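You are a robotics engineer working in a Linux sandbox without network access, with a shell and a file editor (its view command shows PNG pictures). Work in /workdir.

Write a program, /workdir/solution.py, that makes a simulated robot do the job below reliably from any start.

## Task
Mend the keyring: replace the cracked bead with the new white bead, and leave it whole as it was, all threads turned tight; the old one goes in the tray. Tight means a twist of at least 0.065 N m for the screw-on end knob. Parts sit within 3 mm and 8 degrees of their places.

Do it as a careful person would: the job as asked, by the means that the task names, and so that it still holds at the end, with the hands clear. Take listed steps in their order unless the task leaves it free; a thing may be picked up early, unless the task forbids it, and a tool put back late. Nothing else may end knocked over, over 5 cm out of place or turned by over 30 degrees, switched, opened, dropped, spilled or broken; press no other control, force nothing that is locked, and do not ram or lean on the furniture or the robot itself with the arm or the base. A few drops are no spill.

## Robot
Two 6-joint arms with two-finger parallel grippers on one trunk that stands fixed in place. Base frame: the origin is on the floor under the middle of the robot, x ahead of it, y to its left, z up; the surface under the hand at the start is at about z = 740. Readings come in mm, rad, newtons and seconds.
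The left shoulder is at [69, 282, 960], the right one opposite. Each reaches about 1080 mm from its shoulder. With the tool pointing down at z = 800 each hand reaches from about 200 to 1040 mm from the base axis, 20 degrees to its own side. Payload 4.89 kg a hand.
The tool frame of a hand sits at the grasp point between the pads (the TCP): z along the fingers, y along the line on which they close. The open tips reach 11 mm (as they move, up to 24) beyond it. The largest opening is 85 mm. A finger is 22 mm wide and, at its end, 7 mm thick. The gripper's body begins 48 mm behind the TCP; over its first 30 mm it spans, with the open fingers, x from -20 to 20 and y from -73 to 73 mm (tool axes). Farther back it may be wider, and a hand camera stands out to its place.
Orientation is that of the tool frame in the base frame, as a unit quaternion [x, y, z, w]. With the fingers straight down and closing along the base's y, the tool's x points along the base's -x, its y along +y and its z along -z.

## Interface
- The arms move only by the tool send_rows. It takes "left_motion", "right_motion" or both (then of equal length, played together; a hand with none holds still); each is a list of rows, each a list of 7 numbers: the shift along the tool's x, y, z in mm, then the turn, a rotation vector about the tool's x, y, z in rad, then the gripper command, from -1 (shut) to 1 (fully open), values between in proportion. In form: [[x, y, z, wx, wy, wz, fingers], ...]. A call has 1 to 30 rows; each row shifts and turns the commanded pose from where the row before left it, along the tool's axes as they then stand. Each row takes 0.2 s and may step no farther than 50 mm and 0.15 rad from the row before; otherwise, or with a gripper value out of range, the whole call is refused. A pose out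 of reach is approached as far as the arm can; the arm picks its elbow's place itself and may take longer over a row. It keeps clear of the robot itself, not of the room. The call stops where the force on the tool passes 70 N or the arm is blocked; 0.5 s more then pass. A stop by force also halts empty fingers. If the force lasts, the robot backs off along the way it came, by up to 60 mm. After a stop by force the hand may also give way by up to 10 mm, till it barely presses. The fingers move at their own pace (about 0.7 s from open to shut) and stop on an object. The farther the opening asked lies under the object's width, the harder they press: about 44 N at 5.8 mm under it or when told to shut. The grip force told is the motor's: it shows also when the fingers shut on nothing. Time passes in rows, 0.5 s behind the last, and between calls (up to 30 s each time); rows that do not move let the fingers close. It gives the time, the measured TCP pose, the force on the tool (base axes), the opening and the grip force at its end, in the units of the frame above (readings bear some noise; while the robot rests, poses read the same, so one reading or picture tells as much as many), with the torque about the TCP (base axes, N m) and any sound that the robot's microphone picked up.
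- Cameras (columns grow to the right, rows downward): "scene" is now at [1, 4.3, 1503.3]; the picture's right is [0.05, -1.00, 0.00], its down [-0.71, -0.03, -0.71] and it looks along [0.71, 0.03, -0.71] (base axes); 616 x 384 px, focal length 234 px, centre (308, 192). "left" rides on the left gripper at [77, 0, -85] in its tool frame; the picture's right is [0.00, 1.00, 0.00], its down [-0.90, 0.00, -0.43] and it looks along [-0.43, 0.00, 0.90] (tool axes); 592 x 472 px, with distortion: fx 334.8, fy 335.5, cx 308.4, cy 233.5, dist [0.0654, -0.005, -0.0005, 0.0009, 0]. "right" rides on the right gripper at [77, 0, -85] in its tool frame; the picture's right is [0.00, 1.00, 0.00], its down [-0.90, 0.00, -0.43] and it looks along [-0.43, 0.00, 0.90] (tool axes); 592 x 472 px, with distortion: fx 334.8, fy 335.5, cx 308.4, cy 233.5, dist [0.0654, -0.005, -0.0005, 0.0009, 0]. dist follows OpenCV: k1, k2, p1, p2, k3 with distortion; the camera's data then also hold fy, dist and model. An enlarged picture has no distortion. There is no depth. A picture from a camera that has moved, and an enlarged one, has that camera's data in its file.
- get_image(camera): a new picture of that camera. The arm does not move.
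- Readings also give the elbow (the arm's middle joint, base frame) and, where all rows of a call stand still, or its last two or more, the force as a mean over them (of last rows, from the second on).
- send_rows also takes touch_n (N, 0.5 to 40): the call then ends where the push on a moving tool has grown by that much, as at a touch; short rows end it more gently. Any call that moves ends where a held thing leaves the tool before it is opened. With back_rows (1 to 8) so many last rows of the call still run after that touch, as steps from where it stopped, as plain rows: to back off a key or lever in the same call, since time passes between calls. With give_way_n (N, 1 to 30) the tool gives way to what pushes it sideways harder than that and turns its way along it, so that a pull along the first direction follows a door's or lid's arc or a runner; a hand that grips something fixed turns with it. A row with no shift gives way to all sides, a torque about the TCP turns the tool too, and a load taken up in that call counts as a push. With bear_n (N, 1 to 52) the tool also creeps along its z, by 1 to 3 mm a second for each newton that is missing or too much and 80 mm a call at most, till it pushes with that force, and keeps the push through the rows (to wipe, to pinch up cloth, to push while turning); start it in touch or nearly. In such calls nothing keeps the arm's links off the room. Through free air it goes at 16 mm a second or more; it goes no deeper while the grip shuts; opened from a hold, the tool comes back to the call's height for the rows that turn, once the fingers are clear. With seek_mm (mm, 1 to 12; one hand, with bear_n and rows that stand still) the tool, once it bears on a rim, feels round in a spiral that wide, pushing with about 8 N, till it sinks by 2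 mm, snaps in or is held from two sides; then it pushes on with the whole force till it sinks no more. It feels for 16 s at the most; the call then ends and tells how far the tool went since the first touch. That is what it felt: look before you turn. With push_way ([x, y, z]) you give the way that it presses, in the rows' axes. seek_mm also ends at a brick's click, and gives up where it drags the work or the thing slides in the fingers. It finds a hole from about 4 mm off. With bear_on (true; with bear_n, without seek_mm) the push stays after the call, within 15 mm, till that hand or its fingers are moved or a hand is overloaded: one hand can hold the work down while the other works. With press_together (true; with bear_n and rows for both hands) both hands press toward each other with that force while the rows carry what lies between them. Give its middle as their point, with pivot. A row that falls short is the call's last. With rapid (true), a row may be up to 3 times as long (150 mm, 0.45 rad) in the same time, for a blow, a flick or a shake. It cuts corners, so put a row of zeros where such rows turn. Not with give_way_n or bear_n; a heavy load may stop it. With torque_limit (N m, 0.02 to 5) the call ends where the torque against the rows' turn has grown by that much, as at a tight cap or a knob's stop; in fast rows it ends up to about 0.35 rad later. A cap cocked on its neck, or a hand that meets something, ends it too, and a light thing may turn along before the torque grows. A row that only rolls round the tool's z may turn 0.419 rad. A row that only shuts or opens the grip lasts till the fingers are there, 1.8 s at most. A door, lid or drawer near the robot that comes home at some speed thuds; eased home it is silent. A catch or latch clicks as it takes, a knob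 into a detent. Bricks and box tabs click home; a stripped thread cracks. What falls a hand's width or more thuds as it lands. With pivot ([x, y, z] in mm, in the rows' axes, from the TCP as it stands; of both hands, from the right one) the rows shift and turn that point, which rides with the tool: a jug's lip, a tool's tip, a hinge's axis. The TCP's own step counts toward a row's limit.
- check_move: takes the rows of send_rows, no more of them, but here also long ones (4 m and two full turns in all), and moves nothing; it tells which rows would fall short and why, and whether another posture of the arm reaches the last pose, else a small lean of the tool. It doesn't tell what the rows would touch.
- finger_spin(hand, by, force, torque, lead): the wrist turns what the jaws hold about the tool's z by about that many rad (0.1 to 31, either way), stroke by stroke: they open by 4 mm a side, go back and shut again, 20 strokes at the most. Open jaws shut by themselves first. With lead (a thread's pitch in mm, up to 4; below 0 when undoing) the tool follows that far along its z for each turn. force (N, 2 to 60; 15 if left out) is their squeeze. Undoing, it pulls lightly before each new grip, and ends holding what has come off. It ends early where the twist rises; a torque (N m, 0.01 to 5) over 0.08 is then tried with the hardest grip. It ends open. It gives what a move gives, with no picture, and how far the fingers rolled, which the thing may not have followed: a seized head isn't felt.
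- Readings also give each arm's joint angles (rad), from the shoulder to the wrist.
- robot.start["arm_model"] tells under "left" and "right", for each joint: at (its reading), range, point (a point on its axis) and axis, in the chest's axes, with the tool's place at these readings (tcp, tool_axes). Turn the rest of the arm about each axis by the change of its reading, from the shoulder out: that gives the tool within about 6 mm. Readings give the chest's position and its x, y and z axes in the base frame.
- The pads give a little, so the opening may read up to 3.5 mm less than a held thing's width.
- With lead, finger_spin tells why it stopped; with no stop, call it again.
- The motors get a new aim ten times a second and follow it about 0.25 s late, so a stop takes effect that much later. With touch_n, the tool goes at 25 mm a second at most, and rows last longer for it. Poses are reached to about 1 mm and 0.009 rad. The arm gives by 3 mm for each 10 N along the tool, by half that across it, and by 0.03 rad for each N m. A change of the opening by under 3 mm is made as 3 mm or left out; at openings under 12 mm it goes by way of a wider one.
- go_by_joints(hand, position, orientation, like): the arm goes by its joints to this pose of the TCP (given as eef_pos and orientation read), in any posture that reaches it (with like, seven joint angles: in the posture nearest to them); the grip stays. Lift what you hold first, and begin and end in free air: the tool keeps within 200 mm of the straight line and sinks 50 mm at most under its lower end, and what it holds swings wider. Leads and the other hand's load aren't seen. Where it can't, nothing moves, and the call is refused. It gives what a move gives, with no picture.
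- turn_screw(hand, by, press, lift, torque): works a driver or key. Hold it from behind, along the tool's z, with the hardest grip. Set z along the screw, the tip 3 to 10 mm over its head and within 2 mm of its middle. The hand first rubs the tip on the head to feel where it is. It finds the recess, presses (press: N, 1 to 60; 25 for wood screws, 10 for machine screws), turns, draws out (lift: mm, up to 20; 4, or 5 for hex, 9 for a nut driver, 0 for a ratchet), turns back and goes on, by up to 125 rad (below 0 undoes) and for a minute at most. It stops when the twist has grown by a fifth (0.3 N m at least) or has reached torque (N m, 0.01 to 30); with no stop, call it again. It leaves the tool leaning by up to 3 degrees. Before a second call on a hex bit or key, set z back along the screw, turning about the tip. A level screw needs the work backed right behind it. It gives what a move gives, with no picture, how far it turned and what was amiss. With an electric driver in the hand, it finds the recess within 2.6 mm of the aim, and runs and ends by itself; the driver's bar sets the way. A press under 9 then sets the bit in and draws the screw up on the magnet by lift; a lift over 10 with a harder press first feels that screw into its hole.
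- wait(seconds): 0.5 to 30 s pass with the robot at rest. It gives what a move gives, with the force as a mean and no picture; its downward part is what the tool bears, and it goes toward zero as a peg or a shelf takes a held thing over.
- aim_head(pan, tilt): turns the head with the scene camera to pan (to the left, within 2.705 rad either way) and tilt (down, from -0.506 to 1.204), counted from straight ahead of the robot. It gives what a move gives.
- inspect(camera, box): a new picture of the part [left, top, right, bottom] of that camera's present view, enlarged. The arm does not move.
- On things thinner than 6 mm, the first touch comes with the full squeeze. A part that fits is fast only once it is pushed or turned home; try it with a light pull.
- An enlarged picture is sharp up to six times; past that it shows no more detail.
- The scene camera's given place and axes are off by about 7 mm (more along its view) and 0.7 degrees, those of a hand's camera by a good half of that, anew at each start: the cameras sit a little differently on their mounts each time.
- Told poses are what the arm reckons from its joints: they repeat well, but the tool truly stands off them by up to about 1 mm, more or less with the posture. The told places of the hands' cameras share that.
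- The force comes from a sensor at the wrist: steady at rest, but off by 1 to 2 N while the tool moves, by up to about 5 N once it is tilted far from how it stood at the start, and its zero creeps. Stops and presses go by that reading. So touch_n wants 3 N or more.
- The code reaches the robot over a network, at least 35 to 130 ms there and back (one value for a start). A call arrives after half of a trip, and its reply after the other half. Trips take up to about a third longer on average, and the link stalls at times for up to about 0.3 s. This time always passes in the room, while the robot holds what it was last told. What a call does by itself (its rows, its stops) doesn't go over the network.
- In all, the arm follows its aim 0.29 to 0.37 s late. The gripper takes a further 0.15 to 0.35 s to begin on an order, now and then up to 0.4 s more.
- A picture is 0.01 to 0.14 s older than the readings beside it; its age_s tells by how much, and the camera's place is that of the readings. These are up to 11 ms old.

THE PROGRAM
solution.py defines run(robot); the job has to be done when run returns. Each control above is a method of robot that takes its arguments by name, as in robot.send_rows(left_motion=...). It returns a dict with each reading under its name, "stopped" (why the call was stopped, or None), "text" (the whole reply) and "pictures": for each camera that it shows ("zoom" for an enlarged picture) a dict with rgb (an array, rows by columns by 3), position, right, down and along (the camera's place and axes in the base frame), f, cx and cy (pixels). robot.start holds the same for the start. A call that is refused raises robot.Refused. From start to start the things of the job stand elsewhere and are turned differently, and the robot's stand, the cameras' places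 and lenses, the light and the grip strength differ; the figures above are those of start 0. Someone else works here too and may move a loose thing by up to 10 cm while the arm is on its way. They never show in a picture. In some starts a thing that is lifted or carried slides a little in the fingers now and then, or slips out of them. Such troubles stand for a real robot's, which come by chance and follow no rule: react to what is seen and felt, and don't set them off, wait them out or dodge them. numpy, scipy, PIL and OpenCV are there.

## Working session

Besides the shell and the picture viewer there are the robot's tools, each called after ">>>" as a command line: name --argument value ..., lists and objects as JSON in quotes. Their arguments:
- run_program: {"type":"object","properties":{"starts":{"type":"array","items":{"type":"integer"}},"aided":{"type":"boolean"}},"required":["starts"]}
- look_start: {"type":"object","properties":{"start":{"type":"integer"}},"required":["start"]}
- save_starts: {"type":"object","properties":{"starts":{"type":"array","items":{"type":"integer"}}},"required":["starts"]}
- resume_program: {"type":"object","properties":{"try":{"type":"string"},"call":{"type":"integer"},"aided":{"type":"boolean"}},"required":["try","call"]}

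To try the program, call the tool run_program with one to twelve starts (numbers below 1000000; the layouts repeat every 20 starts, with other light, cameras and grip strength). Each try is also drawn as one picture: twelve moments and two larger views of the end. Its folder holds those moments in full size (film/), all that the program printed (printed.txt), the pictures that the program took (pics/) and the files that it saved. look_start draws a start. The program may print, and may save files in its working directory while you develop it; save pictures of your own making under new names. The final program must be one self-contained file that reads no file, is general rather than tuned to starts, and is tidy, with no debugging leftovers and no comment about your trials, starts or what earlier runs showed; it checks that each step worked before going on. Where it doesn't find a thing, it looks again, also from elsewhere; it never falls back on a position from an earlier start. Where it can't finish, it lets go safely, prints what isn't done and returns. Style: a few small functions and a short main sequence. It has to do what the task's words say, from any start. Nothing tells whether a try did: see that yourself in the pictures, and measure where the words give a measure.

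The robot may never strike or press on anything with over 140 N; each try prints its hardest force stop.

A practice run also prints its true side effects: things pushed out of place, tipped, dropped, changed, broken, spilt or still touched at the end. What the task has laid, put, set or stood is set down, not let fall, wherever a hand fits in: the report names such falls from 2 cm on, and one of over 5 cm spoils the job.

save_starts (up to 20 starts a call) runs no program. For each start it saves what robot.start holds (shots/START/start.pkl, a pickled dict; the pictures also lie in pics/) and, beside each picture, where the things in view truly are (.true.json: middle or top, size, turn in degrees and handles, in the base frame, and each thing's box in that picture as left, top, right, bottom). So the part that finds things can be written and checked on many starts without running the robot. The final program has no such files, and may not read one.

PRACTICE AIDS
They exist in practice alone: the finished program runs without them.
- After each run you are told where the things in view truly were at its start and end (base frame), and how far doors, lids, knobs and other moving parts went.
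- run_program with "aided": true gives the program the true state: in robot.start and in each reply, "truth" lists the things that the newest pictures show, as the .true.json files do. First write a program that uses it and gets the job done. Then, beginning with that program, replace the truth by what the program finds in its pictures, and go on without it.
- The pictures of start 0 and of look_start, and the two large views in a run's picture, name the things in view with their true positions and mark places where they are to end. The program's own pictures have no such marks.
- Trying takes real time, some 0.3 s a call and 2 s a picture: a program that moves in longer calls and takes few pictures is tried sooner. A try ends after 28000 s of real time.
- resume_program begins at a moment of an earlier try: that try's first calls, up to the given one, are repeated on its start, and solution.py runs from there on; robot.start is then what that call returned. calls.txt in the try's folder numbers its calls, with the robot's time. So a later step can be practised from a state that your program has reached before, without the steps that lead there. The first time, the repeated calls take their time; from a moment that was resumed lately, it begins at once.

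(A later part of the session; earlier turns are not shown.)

```bash
cd /workdir && sed -n '580,836p' solution.py; for s in 7033 7205; do echo == $s; ls runs/034_start$s/pics | grep png | tr '\n' ' '; echo; awk '{printf "%s:%s:%s ", $1,$2,substr($4,1,6)}' runs/034_start$s/calls.txt | cut -c1-4200; echo; done
```

```text
class Mender(Bench):
    """The steps of the job."""

    def __init__(self, robot):
        super().__init__(robot)
        self.held = None  # the loose part that the fingers last closed on
        self.grasp = None  # its middle, in the tool frame
        self.upright = None  # the tool axes at which it stands as it stood
        self.snags = NO_CLUTTER  # where the fingers came down for it; a new try avoids these spots

    def carrying(self):
        return self.held is not None and self.arm.gap > self.arm.opening + 1.5

    def release(self):
        self.arm.grip(OPEN_GAP)
        self.held = None

    def close_on(self, part, place, axes):
        self.arm.grip(part.width + 4)
        self.arm.grip(part.width - 4.5)
        require(-2.5 < self.arm.gap - part.width < 6, f"the {part.name} is not between the fingers")
        self.held, self.grasp, self.upright = part, (place - self.arm.pos) @ self.arm.axes * [1, 0, 1], axes

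    def check_grasp(self, part):
        """See that the part is still held; give how far it seems to have shifted, in the tool frame."""
        require(self.carrying(), f"the {part.name} slipped from the fingers")
        expected = self.arm.pos + self.arm.axes @ self.grasp
        place = self.arm.sight(part.shapes, expected, 7, 0.35)
        require(place is not None, f"the {part.name} has turned in the fingers")
        return (place - expected) @ self.arm.axes

    def lower(self, place):
        """Lower the held part till it rests; give how far its middle then is over the place."""
        tcp = place - self.arm.aim_axes @ self.grasp
        if not self.arm.go(at_height(tcp, min(tcp[2] + 6, self.arm.aim[2])), stride=5, touch_n=4):
            self.arm.feel_down(tcp[2] - 6)
        self.snags = NO_CLUTTER
        return self.arm.pos[2] - tcp[2]

    def stroke(self, start, end, rise, **how):
        """Take a new hold of the knob and turn it; give the angle at which a torque limit ended it, or None."""
        self.arm.grip(23)
        self.arm.roll_to(start)
        self.arm.grip(0)
        require(abs(self.arm.gap - KNOB.width) < 2.5, "the end knob is not between the fingers")
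        self.arm.go(self.arm.aim + UP * rise)
        return abs(self.arm.wrist - start) if self.arm.roll_to(end, **how) else None

    def unscrew(self):
        """Undo the knob till it lifts off while the bicone under it stays down."""
        arm = self.arm
        self.travel(self.tip)
        grasp = UP * (FINGER_ENDS - KNOB.bite)
        arm.descend(self.tip + UP * KNOB.seat + grasp)
        for count in range(1, 15):
            self.stroke(STROKE / 2, -STROKE / 2, 0.4 if count <= 8 else 0)
            if count >= 8:
                arm.go(arm.aim + UP * 14, stride=4)
                if self.bicone_stayed():
                    self.held, self.grasp, self.upright = KNOB, grasp, hand_down()
                    return arm.roll_to(0)
                arm.go(arm.aim - UP * 14, stride=2, touch_n=5)
        raise Setback("the end knob does not come off")

    def bicone_stayed(self):
        seat = self.tip + UP * BICONE.seat
        view = self.arm.look(seat)
        column, row = view.project(seat + self.arm.axes[:, 0] * 4).astype(int)
        half = int(2 * view.scale(seat))
        return view.mask("blue", self.board_tone)[row - half:row + half, column - half:column + half].mean() > 0.4

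    def take(self, part):
        """Take a part off the bar, or from the board if it has got there."""
        self.release()
        if part is not KNOB:
            self.sight_tip()
        place = self.sight_on_bar(part)
        if place is None:
            return self.pick(part)
        if part is KNOB:
            return self.unscrew()
        tcp = place + UP * (FINGER_ENDS - part.bite)
        self.arm.descend(tcp + UP * 5)
        self.arm.feel_down(tcp[2])
        self.close_on(part, place, hand_down())
        self.arm.go(at_height(self.arm.aim, self.tip[2] + 48), stride=6)

    def pick(self, part):
        """Pick a part up from the board; one that goes back on the bar is first stood on its end."""
        grasp = UP * (FINGER_ENDS - part.bite)
        choices = [hand_down(yaw, lean) for lean in (0, 0.2, 0.4) for yaw in YAWS]
        for _ in range(5):
            clutter = np.r_[self.survey(part, grasp, choices), self.snags]
            axes = self.hover(part, grasp, choices, clutter)
            tilt, yaw = self.examine(part)
            if not tilt or part is CRACKED:
                return self.grab(part, grasp, axes)
            self.stand_up(part, tilt, yaw, clutter)
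        raise Setback(f"the {part.name} does not stand up")

    def grab(self, part, grasp, axes):
        """Feel for the board beside a loose part, and close on the part with the finger ends just clear."""
        arm, place = self.arm, self.places[part.name]
        tcp = place - axes @ grasp
        touch_z = self.board_z + abs(axes[2]) @ [11, 0, FINGER_ENDS]
        self.snags = np.r_[self.snags, at_height(place, self.board_z + 8) + FINGER_SPOTS @ axes.T]
        arm.descend(at_height(tcp, touch_z + 6))
        require(arm.feel_down(touch_z - 7), "the board is not felt under the fingers")
        arm.go(at_height(tcp, arm.pos[2] + max(0.7, tcp[2] - touch_z)), axes)
        self.close_on(part, place, axes)

    def stand_up(self, part, tilt, yaw, clutter):
        """Set a tipped part on its end; where the hand cannot take it squarely, only turn it to suit the hand."""
        grasp = np.array([-2.5, 0, FINGER_ENDS - 3])
        most = 0.5 if part is BICONE else 0.2  # parts with broad ends settle the rest of the way by themselves
        square = hand_down(yaw, min(tilt - MOST_LEAN, most))
        askew = [hand_down(near, lean) for lean in (0, 0.2) for near in sorted(YAWS, key=lambda y: abs(y - yaw))]
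        axes = self.hover(part, grasp, [square, *askew] if abs(yaw) < 1.8 else askew, clutter)
        self.grab(part, grasp, axes)
        if axes is square:
            self.set_aside(part, [hand_down(aside, -MOST_LEAN) for aside in np.linspace(-1.5, -3, 6)])
        else:
            self.set_aside(part, [hand_down(np.clip(2 * heading(axes[:, 0], UP) - yaw, -1.8, 1.8)), hand_down()])
        self.travel(self.tip)

    def set_aside(self, part, choices=()):
        """Set the held part on a free spot of the board, as it stood unless other tool axes are given."""
        place = self.free_spot(part, hand_down() if choices else self.upright) + UP * part.height / 2
        axes = self.choose_axes(place, self.grasp, choices or [self.upright])
        self.places[part.name] = place
        self.travel(place - axes @ self.grasp, axes)
        require(self.carrying(), f"the {part.name} slipped from the fingers")
        require(self.lower(place) < 7, f"something lies under the {part.name}")
        self.release()
        self.arm.go(self.arm.aim + UP * 30, axes, stride=10)

    def empty_hand(self):
        if self.carrying():
            self.set_aside(self.held)
        self.release()

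    def remove(self, part):
        """Take a part off and stand it on the board."""
        if not self.carrying():
            self.take(part)
        self.set_aside(part)
        require(self.identify(part, self.places[part.name]) is not None, f"the {part.name} is not on the board")

    def discard(self, part):
        """Take a part off and set it down in the tray."""
        self.empty_hand()
        self.find_tray()
        if self.tray_holds_bead():
            return
        self.take(part)
        place = self.tray + UP * part.height / 2
        yaws = heading(self.open_board, self.tray) + np.array([0, 0.2, 0.4, -0.2, 0.6, -0.4, -0.6])
        choices = [hand_down(yaw, lean) for lean in np.arange(7) * 0.12 for yaw in yaws]
        axes = self.choose_axes(place, self.grasp, choices)
        self.travel(place - axes @ self.grasp, axes)
        view = self.arm.look(self.tray, 80)
        red = view.on_plane(np.argwhere(view.mask("red", self.board_tone))[:, ::-1], place[2])
        require(len(red) > 500 and np.percentile(apart(red, self.tray), 90) < 0.8 * TRAY_WIDTH, "the tray has moved")
        require(self.carrying(), f"the {part.name} slipped from the fingers")
        require(self.lower(place) < 10, f"the {part.name} does not reach the tray's floor")
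        self.release()
        self.arm.go(self.arm.aim + UP * 80, axes, stride=10)
        require(self.tray_holds_bead(), f"the {part.name} is not in the tray")

    def thread(self, part):
        """Bring the held part's hole over the bar's tip and slide it down to its seat."""
        arm, axes = self.arm, self.upright
        self.sight_tip(axes)
        shift = self.check_grasp(part)
        require(-4 < shift[0] < 2.5 and abs(shift[1]) < 2.5, f"the {part.name} has slid in the fingers")
        self.grasp += shift * [0.5, 1, 0]  # along x, one view cannot tell a shift from a change of height
        on_tip = self.tip + UP * part.height / 2 - axes @ self.grasp
        for nudge in ((0, 0, 0), (1.5, 0, 0), (-1.5, 0, 0), (0, 1.5, 0), (0, -1.5, 0)):
            arm.go(on_tip + nudge + UP * 8, axes, stride=4)
            arm.feel_down(on_tip[2] - 6)
            if arm.pos[2] < on_tip[2] - (2 if part is KNOB else 5):
                break
        else:
            raise Setback(f"the {part.name} does not go onto the bar")
        if part is not KNOB:
            require(self.lower(self.tip + nudge + UP * part.seat) < 4, f"the {part.name} sticks on the bar")
        self.release()

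    def refit(self, part):
        """Fetch a part from the board and put it on the bar."""
        self.empty_hand()
        if self.sight_on_bar(part) is None:
            self.pick(part)
            self.thread(part)
            require(self.sight_on_bar(part) is not None, f"the {part.name} is not at its seat")
        del self.places[part.name]

    def tighten(self):
        """Screw the knob down till a fresh hold meets the full twist almost at once."""
        arm = self.arm
        seat_z = self.tip[2] + KNOB.seat + FINGER_ENDS - KNOB.bite
        self.release()
        self.travel(self.tip)
        arm.descend(at_height(self.tip, seat_z + 3))
        stop = None
        for _ in range(20):
            if stop is None:
                rise = -STROKE_LEAD if arm.aim[2] > seat_z - 0.5 else 0
                stop = self.stroke(-STROKE / 2, STROKE / 2, rise, torque_limit=SNUG_NM)
            else:
                stop = self.stroke(-1.1, 1.1, 0, rate=0.08, torque_limit=TIGHT_NM)
                if stop is not None and stop < 0.45:
                    break
        else:
            raise Setback("the end knob does not come tight")
        arm.grip(OPEN_GAP)
        arm.go(arm.aim + UP * 20, stride=5)
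        require(self.sight_on_bar(KNOB) is not None, "the end knob is not at its seat")

    def withdraw(self):
        """Let go of what is held where it is borne, and take the hand clear."""
        with suppress(Setback):
            self.empty_hand()
        with suppress(Setback):
            if self.carrying():
                self.lower(at_height(self.arm.aim + self.arm.aim_axes @ self.grasp, self.board_z))
            self.release()
            if self.tip is not None:
                next(self.lookouts())


def persist(step, *parts):
    """Do a step, beginning it anew after each setback."""
    for _ in range(4):
        try:
            return step(*parts)
        except Setback as setback:
            print(f"Trying again: {setback}.")
    return step(*parts)


def run(robot):
    mender = Mender(robot)
    to_do = [("find the keyring", mender.find_keyring),
             ("find the white bead", mender.find_part, WHITE),
             *((f"take off the {part.name}", mender.remove, part) for part in (KNOB, BICONE, RONDELLE)),
             ("put the cracked bead in the tray", mender.discard, CRACKED),
             *((f"put on the {part.name}", mender.refit, part) for part in (WHITE, RONDELLE, BICONE, KNOB)),
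             ("tighten the end knob", mender.tighten)]
    try:
        while to_do:
            persist(*to_do[0][1:])
            del to_do[0]
        print("The keyring is mended and the cracked bead is in the tray.")
    except (Setback, robot.Refused) as setback:
        print(f"The job stops, as {setback}. Not done: {', '.join(step[0] for step in to_do)}.")
    mender.withdraw()
== 7033
000_left.png 000_right.png 000_scene.png 007_zoom.png 008_zoom.png 012_zoom.png 016_zoom.png 018_zoom.png 021_zoom.png 026_zoom.png 028_zoom.png 031_zoom.png 033_zoom.png 047_zoom.png 048_zoom.png 049_zoom.png 050_zoom.png 053_zoom.png 111_zoom.png 115_zoom.png 123_zoom.png 127_zoom.png 129_zoom.png 137_zoom.png 145_zoom.png 148_zoom.png 150_zoom.png 158_zoom.png 166_zoom.png 168_zoom.png 171_zoom.png 172_zoom.png 173_zoom.png 176_zoom.png 179_zoom.png 188_zoom.png 196_zoom.png 200_zoom.png 201_zoom.png 203_zoom.png 205_zoom.png 228_zoom.png 234_zoom.png 237_zoom.png 240_zoom.png 241_zoom.png 242_zoom.png 245_zoom.png 248_zoom.png 256_zoom.png 257_zoom.png 266_zoom.png 268_zoom.png 271_zoom.png 272_zoom.png 273_zoom.png 276_zoom.png 279_zoom.png 287_zoom.png 288_zoom.png 297_zoom.png 299_zoom.png 302_zoom.png 303_zoom.png 304_zoom.png 307_zoom.png 309_zoom.png 318_zoom.png 319_zoom.png 328_zoom.png 330_zoom.png 333_zoom.png 334_zoom.png 335_zoom.png 338_zoom.png 340_zoom.png 349_zoom.png 350_zoom.png 356_zoom.png 412_zoom.png 
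1:1.7:send_r 2:3.6:send_r 3:5.4:send_r 4:7.1:send_r 5:8.3:aim_he 6:8.4:inspec 7:8.5:inspec 8:12.3:send_r 9:15.2:send_r 10:15.2:inspec 11:18.8:send_r 12:20.7:send_r 13:20.8:inspec 14:23.6:send_r 15:23.7:inspec 16:26.3:send_r 17:26.4:inspec 18:27.4:check_ 19:29.9:send_r 20:32.0:send_r 21:32.1:inspec 22:34.9:send_r 23:35.0:inspec 24:37.8:send_r 25:37.9:inspec 26:40.7:send_r 27:40.8:inspec 28:44.0:send_r 29:45.7:send_r 30:47.0:send_r 31:50.4:send_r 32:51.5:send_r 33:52.9:send_r 34:54.8:send_r 35:55.7:send_r 36:57.5:send_r 37:59.4:send_r 38:59.5:inspec 39:59.6:inspec 40:59.9:inspec 41:60.2:inspec 42:64.0:send_r 43:64.1:inspec 44:65.1:send_r 45:67.0:send_r 46:68.8:send_r 47:71.1:send_r 48:72.8:send_r 49:73.7:send_r 50:77.7:send_r 51:79.2:send_r 52:83.1:send_r 53:84.8:send_r 54:85.8:send_r 55:89.7:send_r 56:91.4:send_r 57:95.3:send_r 58:97.1:send_r 59:98.0:send_r 60:101.7:send_r 61:103.4:send_r 62:107.4:send_r 63:109.1:send_r 64:110.0:send_r 65:113.9:send_r 66:115.7:send_r 67:119.4:send_r 68:121.1:send_r 69:122.0:send_r 70:126.0:send_r 71:127.7:send_r 72:131.6:send_r 73:133.5:send_r 74:134.4:send_r 75:138.2:send_r 76:139.9:send_r 77:143.6:send_r 78:145.3:send_r 79:146.3:send_r 80:150.2:send_r 81:151.9:send_r 82:155.8:send_r 83:157.7:send_r 84:158.7:send_r 85:162.4:send_r 86:163.9:send_r 87:164.0:inspec 88:166.4:send_r 89:167.3:send_r 90:168.6:send_r 91:168.7:inspec 92:169.0:check_ 93:170.3:send_r 94:176.2:send_r 95:179.2:send_r 96:180.9:send_r 97:182.4:send_r 98:182.5:inspec 99:185.0:send_r 100:186.5:send_r 101:186.6:inspec 102:187.5:send_r 103:187.6:inspec 104:190.2:send_r 105:192.6:send_r 106:194.3:send_r 107:196.0:send_r 108:198.3:send_r 109:199.3:send_r 110:199.4:inspec 111:199.6:check_ 112:200.9:send_r 113:206.8:send_r 114:210.1:send_r 115:211.8:send_r 116:213.3:send_r 117:213.4:inspec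 118:216.0:send_r 119:217.3:send_r 120:217.4:inspec 121:218.4:send_r 122:218.5:inspec 123:221.4:send_r 124:223.8:send_r 125:225.5:send_r 126:227.2:send_r 127:230.0:send_r 128:230.9:send_r 129:231.0:inspec 130:231.2:check_ 131:232.7:send_r 132:234.8:send_r 133:236.5:send_r 134:237.8:send_r 135:239.3:send_r 136:239.4:inspec 137:240.4:send_r 138:240.5:inspec 139:240.7:check_ 140:242.2:send_r 141:242.3:inspec 142:242.4:inspec 143:242.8:inspec 144:243.2:check_ 145:244.2:send_r 146:244.2:inspec 147:249.4:send_r 148:249.5:inspec 149:251.3:send_r 150:254.6:send_r 151:255.5:send_r 152:257.2:send_r 153:258.9:send_r 154:261.5:send_r 155:263.0:send_r 156:263.1:inspec 157:263.2:check_ 158:264.8:send_r 159:270.7:send_r 160:274.1:send_r 161:275.8:send_r 162:277.3:send_r 163:277.4:inspec 164:279.8:send_r 165:281.5:send_r 166:283.4:send_r 167:283.5:inspec 168:283.6:inspec 169:287.2:send_r 170:287.3:inspec 171:288.3:send_r 172:288.4:inspec 173:291.9:send_r 174:294.2:send_r 175:296.0:send_r 176:297.7:send_r 177:300.8:send_r 178:301.0:check_ 179:301.1:check_ 180:301.1:check_ 181:301.2:check_ 182:301.3:check_ 183:301.4:check_ 184:301.5:check_ 185:301.6:check_ 186:301.7:check_ 187:301.8:check_ 188:301.9:check_ 189:302.0:check_ 190:302.1:check_ 191:302.2:check_ 192:302.3:check_ 193:304.0:send_r 194:304.1:inspec 195:309.9:send_r 196:312.9:send_r 197:314.4:send_r 198:317.0:send_r 199:317.1:inspec 200:318.7:send_r 201:320.4:send_r 202:320.5:inspec 203:320.7:check_ 204:322.0:send_r 205:322.1:inspec 206:322.3:inspec 207:322.6:inspec 208:323.2:check_ 209:324.1:send_r 210:324.2:inspec 211:329.2:send_r 212:329.3:inspec 213:331.4:send_r 214:334.5:send_r 215:335.4:send_r 216:337.1:send_r 217:338.8:send_r 218:341.3:send_r 219:342.6:send_r 220:342.7:inspec 221:342.9:inspec 222:344.5:send_r 223:349.4:send_r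 224:351.7:send_r 225:354.8:send_r 226:356.6:send_r 227:358.3:send_r 228:359.2:send_r 229:359.3:inspec 230:360.2:send_r 231:360.4:inspec 232:360.5:check_ 233:362.0:send_r 234:362.1:inspec 235:362.3:inspec 236:362.7:inspec 237:363.1:check_ 238:364.1:send_r 239:364.1:inspec 240:369.4:send_r 241:369.4:inspec 242:371.3:send_r 243:374.8:send_r 244:375.7:send_r 245:377.4:send_r 246:379.1:send_r 247:381.7:send_r 248:383.2:send_r 249:383.3:inspec 250:383.4:inspec 251:385.0:send_r 252:389.9:send_r 253:391.7:send_r 254:395.0:send_r 255:396.7:send_r 256:398.3:send_r 257:399.2:send_r 258:3

== 7205
000_left.png 000_right.png 000_scene.png 007_zoom.png 008_zoom.png 012_zoom.png 016_zoom.png 018_zoom.png 021_zoom.png 026_zoom.png 028_zoom.png 031_zoom.png 033_zoom.png 048_zoom.png 049_zoom.png 050_zoom.png 051_zoom.png 052_zoom.png 053_zoom.png 055_zoom.png 113_zoom.png 117_zoom.png 125_zoom.png 129_zoom.png 131_zoom.png 139_zoom.png 147_zoom.png 150_zoom.png 152_zoom.png 160_zoom.png 168_zoom.png 172_zoom.png 173_zoom.png 176_zoom.png 178_zoom.png 213_zoom.png 219_zoom.png 222_zoom.png 225_zoom.png 226_zoom.png 227_zoom.png 230_zoom.png 233_zoom.png 241_zoom.png 242_zoom.png 251_zoom.png 253_zoom.png 256_zoom.png 257_zoom.png 258_zoom.png 261_zoom.png 264_zoom.png 272_zoom.png 273_zoom.png 282_zoom.png 284_zoom.png 287_zoom.png 288_zoom.png 289_zoom.png 292_zoom.png 294_zoom.png 303_zoom.png 304_zoom.png 313_zoom.png 315_zoom.png 318_zoom.png 319_zoom.png 320_zoom.png 323_zoom.png 325_zoom.png 336_zoom.png 339_zoom.png 340_zoom.png 341_zoom.png 344_zoom.png 346_zoom.png 355_zoom.png 356_zoom.png 362_zoom.png 418_zoom.png 
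1:1.5:send_r 2:3.3:send_r 3:4.9:send_r 4:6.5:send_r 5:7.7:aim_he 6:7.7:inspec 7:7.8:inspec 8:11.8:send_r 9:14.5:send_r 10:14.5:inspec 11:18.1:send_r 12:19.9:send_r 13:20.0:inspec 14:22.8:send_r 15:22.9:inspec 16:25.4:send_r 17:25.5:inspec 18:26.8:check_ 19:29.1:send_r 20:31.0:send_r 21:31.1:inspec 22:33.9:send_r 23:33.9:inspec 24:36.8:send_r 25:36.8:inspec 26:39.6:send_r 27:39.8:inspec 28:42.9:send_r 29:44.6:send_r 30:45.6:send_r 31:50.8:send_r 32:51.9:send_r 33:53.1:send_r 34:55.0:send_r 35:55.9:send_r 36:58.4:send_r 37:61.1:send_r 38:61.2:inspec 39:61.3:inspec 40:61.6:inspec 41:61.8:inspec 42:62.1:inspec 43:62.3:inspec 44:66.0:send_r 45:66.1:inspec 46:67.0:send_r 47:68.9:send_r 48:70.5:send_r 49:72.6:send_r 50:74.5:send_r 51:75.3:send_r 52:79.0:send_r 53:80.6:send_r 54:84.3:send_r 55:86.0:send_r 56:86.8:send_r 57:90.7:send_r 58:92.3:send_r 59:96.2:send_r 60:97.9:send_r 61:98.7:send_r 62:102.6:send_r 63:104.2:send_r 64:108.1:send_r 65:109.8:send_r 66:110.6:send_r 67:114.3:send_r 68:116.0:send_r 69:119.8:send_r 70:121.5:send_r 71:122.3:send_r 72:126.0:send_r 73:127.7:send_r 74:131.6:send_r 75:133.3:send_r 76:134.2:send_r 77:138.0:send_r 78:139.7:send_r 79:143.5:send_r 80:145.4:send_r 81:146.3:send_r 82:150.1:send_r 83:151.6:send_r 84:155.2:send_r 85:156.9:send_r 86:157.8:send_r 87:161.6:send_r 88:163.1:send_r 89:163.2:inspec 90:165.7:send_r 91:166.6:send_r 92:167.8:send_r 93:167.9:inspec 94:168.2:check_ 95:169.6:send_r 96:175.5:send_r 97:178.2:send_r 98:179.9:send_r 99:181.3:send_r 100:181.4:inspec 101:183.8:send_r 102:185.1:send_r 103:185.1:inspec 104:186.0:send_r 105:186.1:inspec 106:188.7:send_r 107:190.9:send_r 108:192.6:send_r 109:194.2:send_r 110:196.5:send_r 111:197.3:send_r 112:197.4:inspec 113:197.6:check_ 114:199.7:send_r 115:206.5:send_r 116:209.8:send_r 117:211.4:send_r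 118:212.9:send_r 119:213.0:inspec 120:215.8:send_r 121:217.1:send_r 122:217.1:inspec 123:218.0:send_r 124:218.1:inspec 125:221.0:send_r 126:223.2:send_r 127:224.9:send_r 128:226.6:send_r 129:229.2:send_r 130:230.1:send_r 131:230.2:inspec 132:230.3:check_ 133:231.5:send_r 134:237.4:send_r 135:240.5:send_r 136:242.4:send_r 137:243.8:send_r 138:243.9:inspec 139:246.2:send_r 140:247.9:send_r 141:249.7:send_r 142:249.8:inspec 143:249.9:inspec 144:253.4:send_r 145:253.4:inspec 146:254.4:send_r 147:254.4:inspec 148:257.9:send_r 149:260.2:send_r 150:261.8:send_r 151:263.5:send_r 152:266.6:send_r 153:266.6:check_ 154:266.7:check_ 155:266.8:check_ 156:266.8:check_ 157:266.9:check_ 158:266.9:check_ 159:267.0:check_ 160:267.1:check_ 161:267.1:check_ 162:267.2:check_ 163:267.2:check_ 164:267.3:check_ 165:267.4:check_ 166:267.4:check_ 167:267.5:check_ 168:267.6:check_ 169:267.6:check_ 170:267.7:check_ 171:267.8:check_ 172:267.8:check_ 173:267.9:check_ 174:267.9:check_ 175:268.0:check_ 176:268.1:check_ 177:268.1:check_ 178:268.2:check_ 179:268.2:check_ 180:270.2:send_r 181:270.2:inspec 182:275.9:send_r 183:278.2:send_r 184:279.9:send_r 185:282.3:send_r 186:282.4:inspec 187:283.9:send_r 188:285.8:send_r 189:285.9:inspec 190:286.0:check_ 191:288.0:send_r 192:288.1:inspec 193:288.2:inspec 194:288.6:inspec 195:288.9:check_ 196:289.8:send_r 197:289.9:inspec 198:294.8:send_r 199:294.9:inspec 200:296.8:send_r 201:298.9:send_r 202:299.8:send_r 203:301.5:send_r 204:303.1:send_r 205:305.6:send_r 206:307.5:send_r 207:307.5:inspec 208:307.6:inspec 209:308.9:send_r 210:313.8:send_r 211:316.1:send_r 212:319.0:send_r 213:320.7:send_r 214:322.4:send_r 215:323.3:send_r 216:323.3:inspec 217:324.2:send_r 218:324.4:inspec 219:324.5:check_ 220:325.8:send_r 221:325.9:inspec 222:326.0:inspec 223:326.3:inspec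 224:326.6:check_ 225:327.5:send_r 226:327.5:inspec 227:332.7:send_r 228:332.7:inspec 229:334.5:send_r 230:337.6:send_r 231:338.4:send_r 232:340.1:send_r 233:341.8:send_r 234:344.2:send_r 235:346.3:send_r 236:346.4:inspec 237:346.5:inspec 238:348.9:send_r 239:353.8:send_r 240:355.5:send_r 241:358.2:send_r 242:359.9:send_r 243:361.3:send_r 244:362.2:send_r 245:362.2:inspec 246:363.2:send_r 247:363.2:inspec 248:363.4:check_ 249:364.6:send_r 250:364.7:inspec 251:364.8:inspec 252:365.5:inspec 253:365.8:check_ 254:366.7:send_r 255:366.8:inspec 256:371.8:send_r 257:371.9:inspec 258:373
```

```bash
cd /workdir && python3 -c "
from PIL import Image
fs=['runs/034_start7033/pics/160_zoom.png','runs/034_start7033/pics/179_zoom.png','runs/034_start7205/pics/325_zoom.png','runs/034_start7205/pics/346_zoom.png']
fs[0]='runs/034_start7033/pics/158_zoom.png'
ims=[Image.open(f).convert('RGB').resize((320,320)) for f in fs]
o=Image.new('RGB',(1280,320))
for i,m in enumerate(ims): o.paste(m,(320*i,0))
o.save('/tmp/slips_final.png')"; cmp solution.py runs/034_start7205/solution.py && echo identical
```

```text
identical
```

View /tmp/slips_final.png

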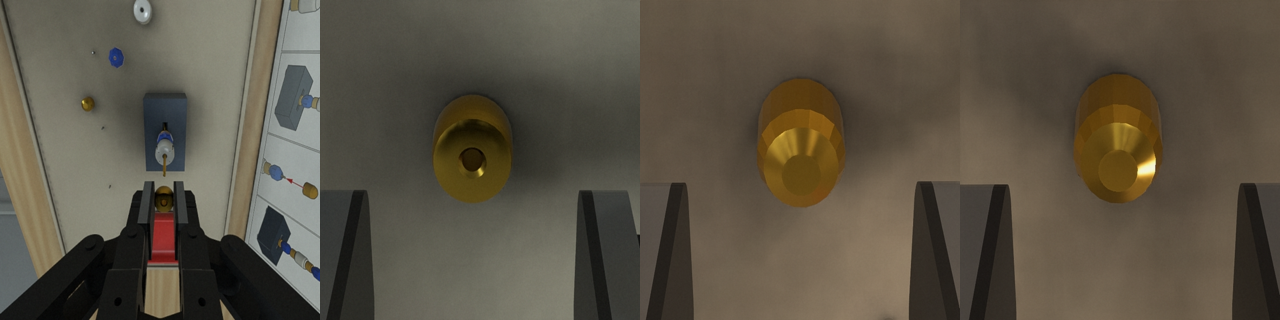

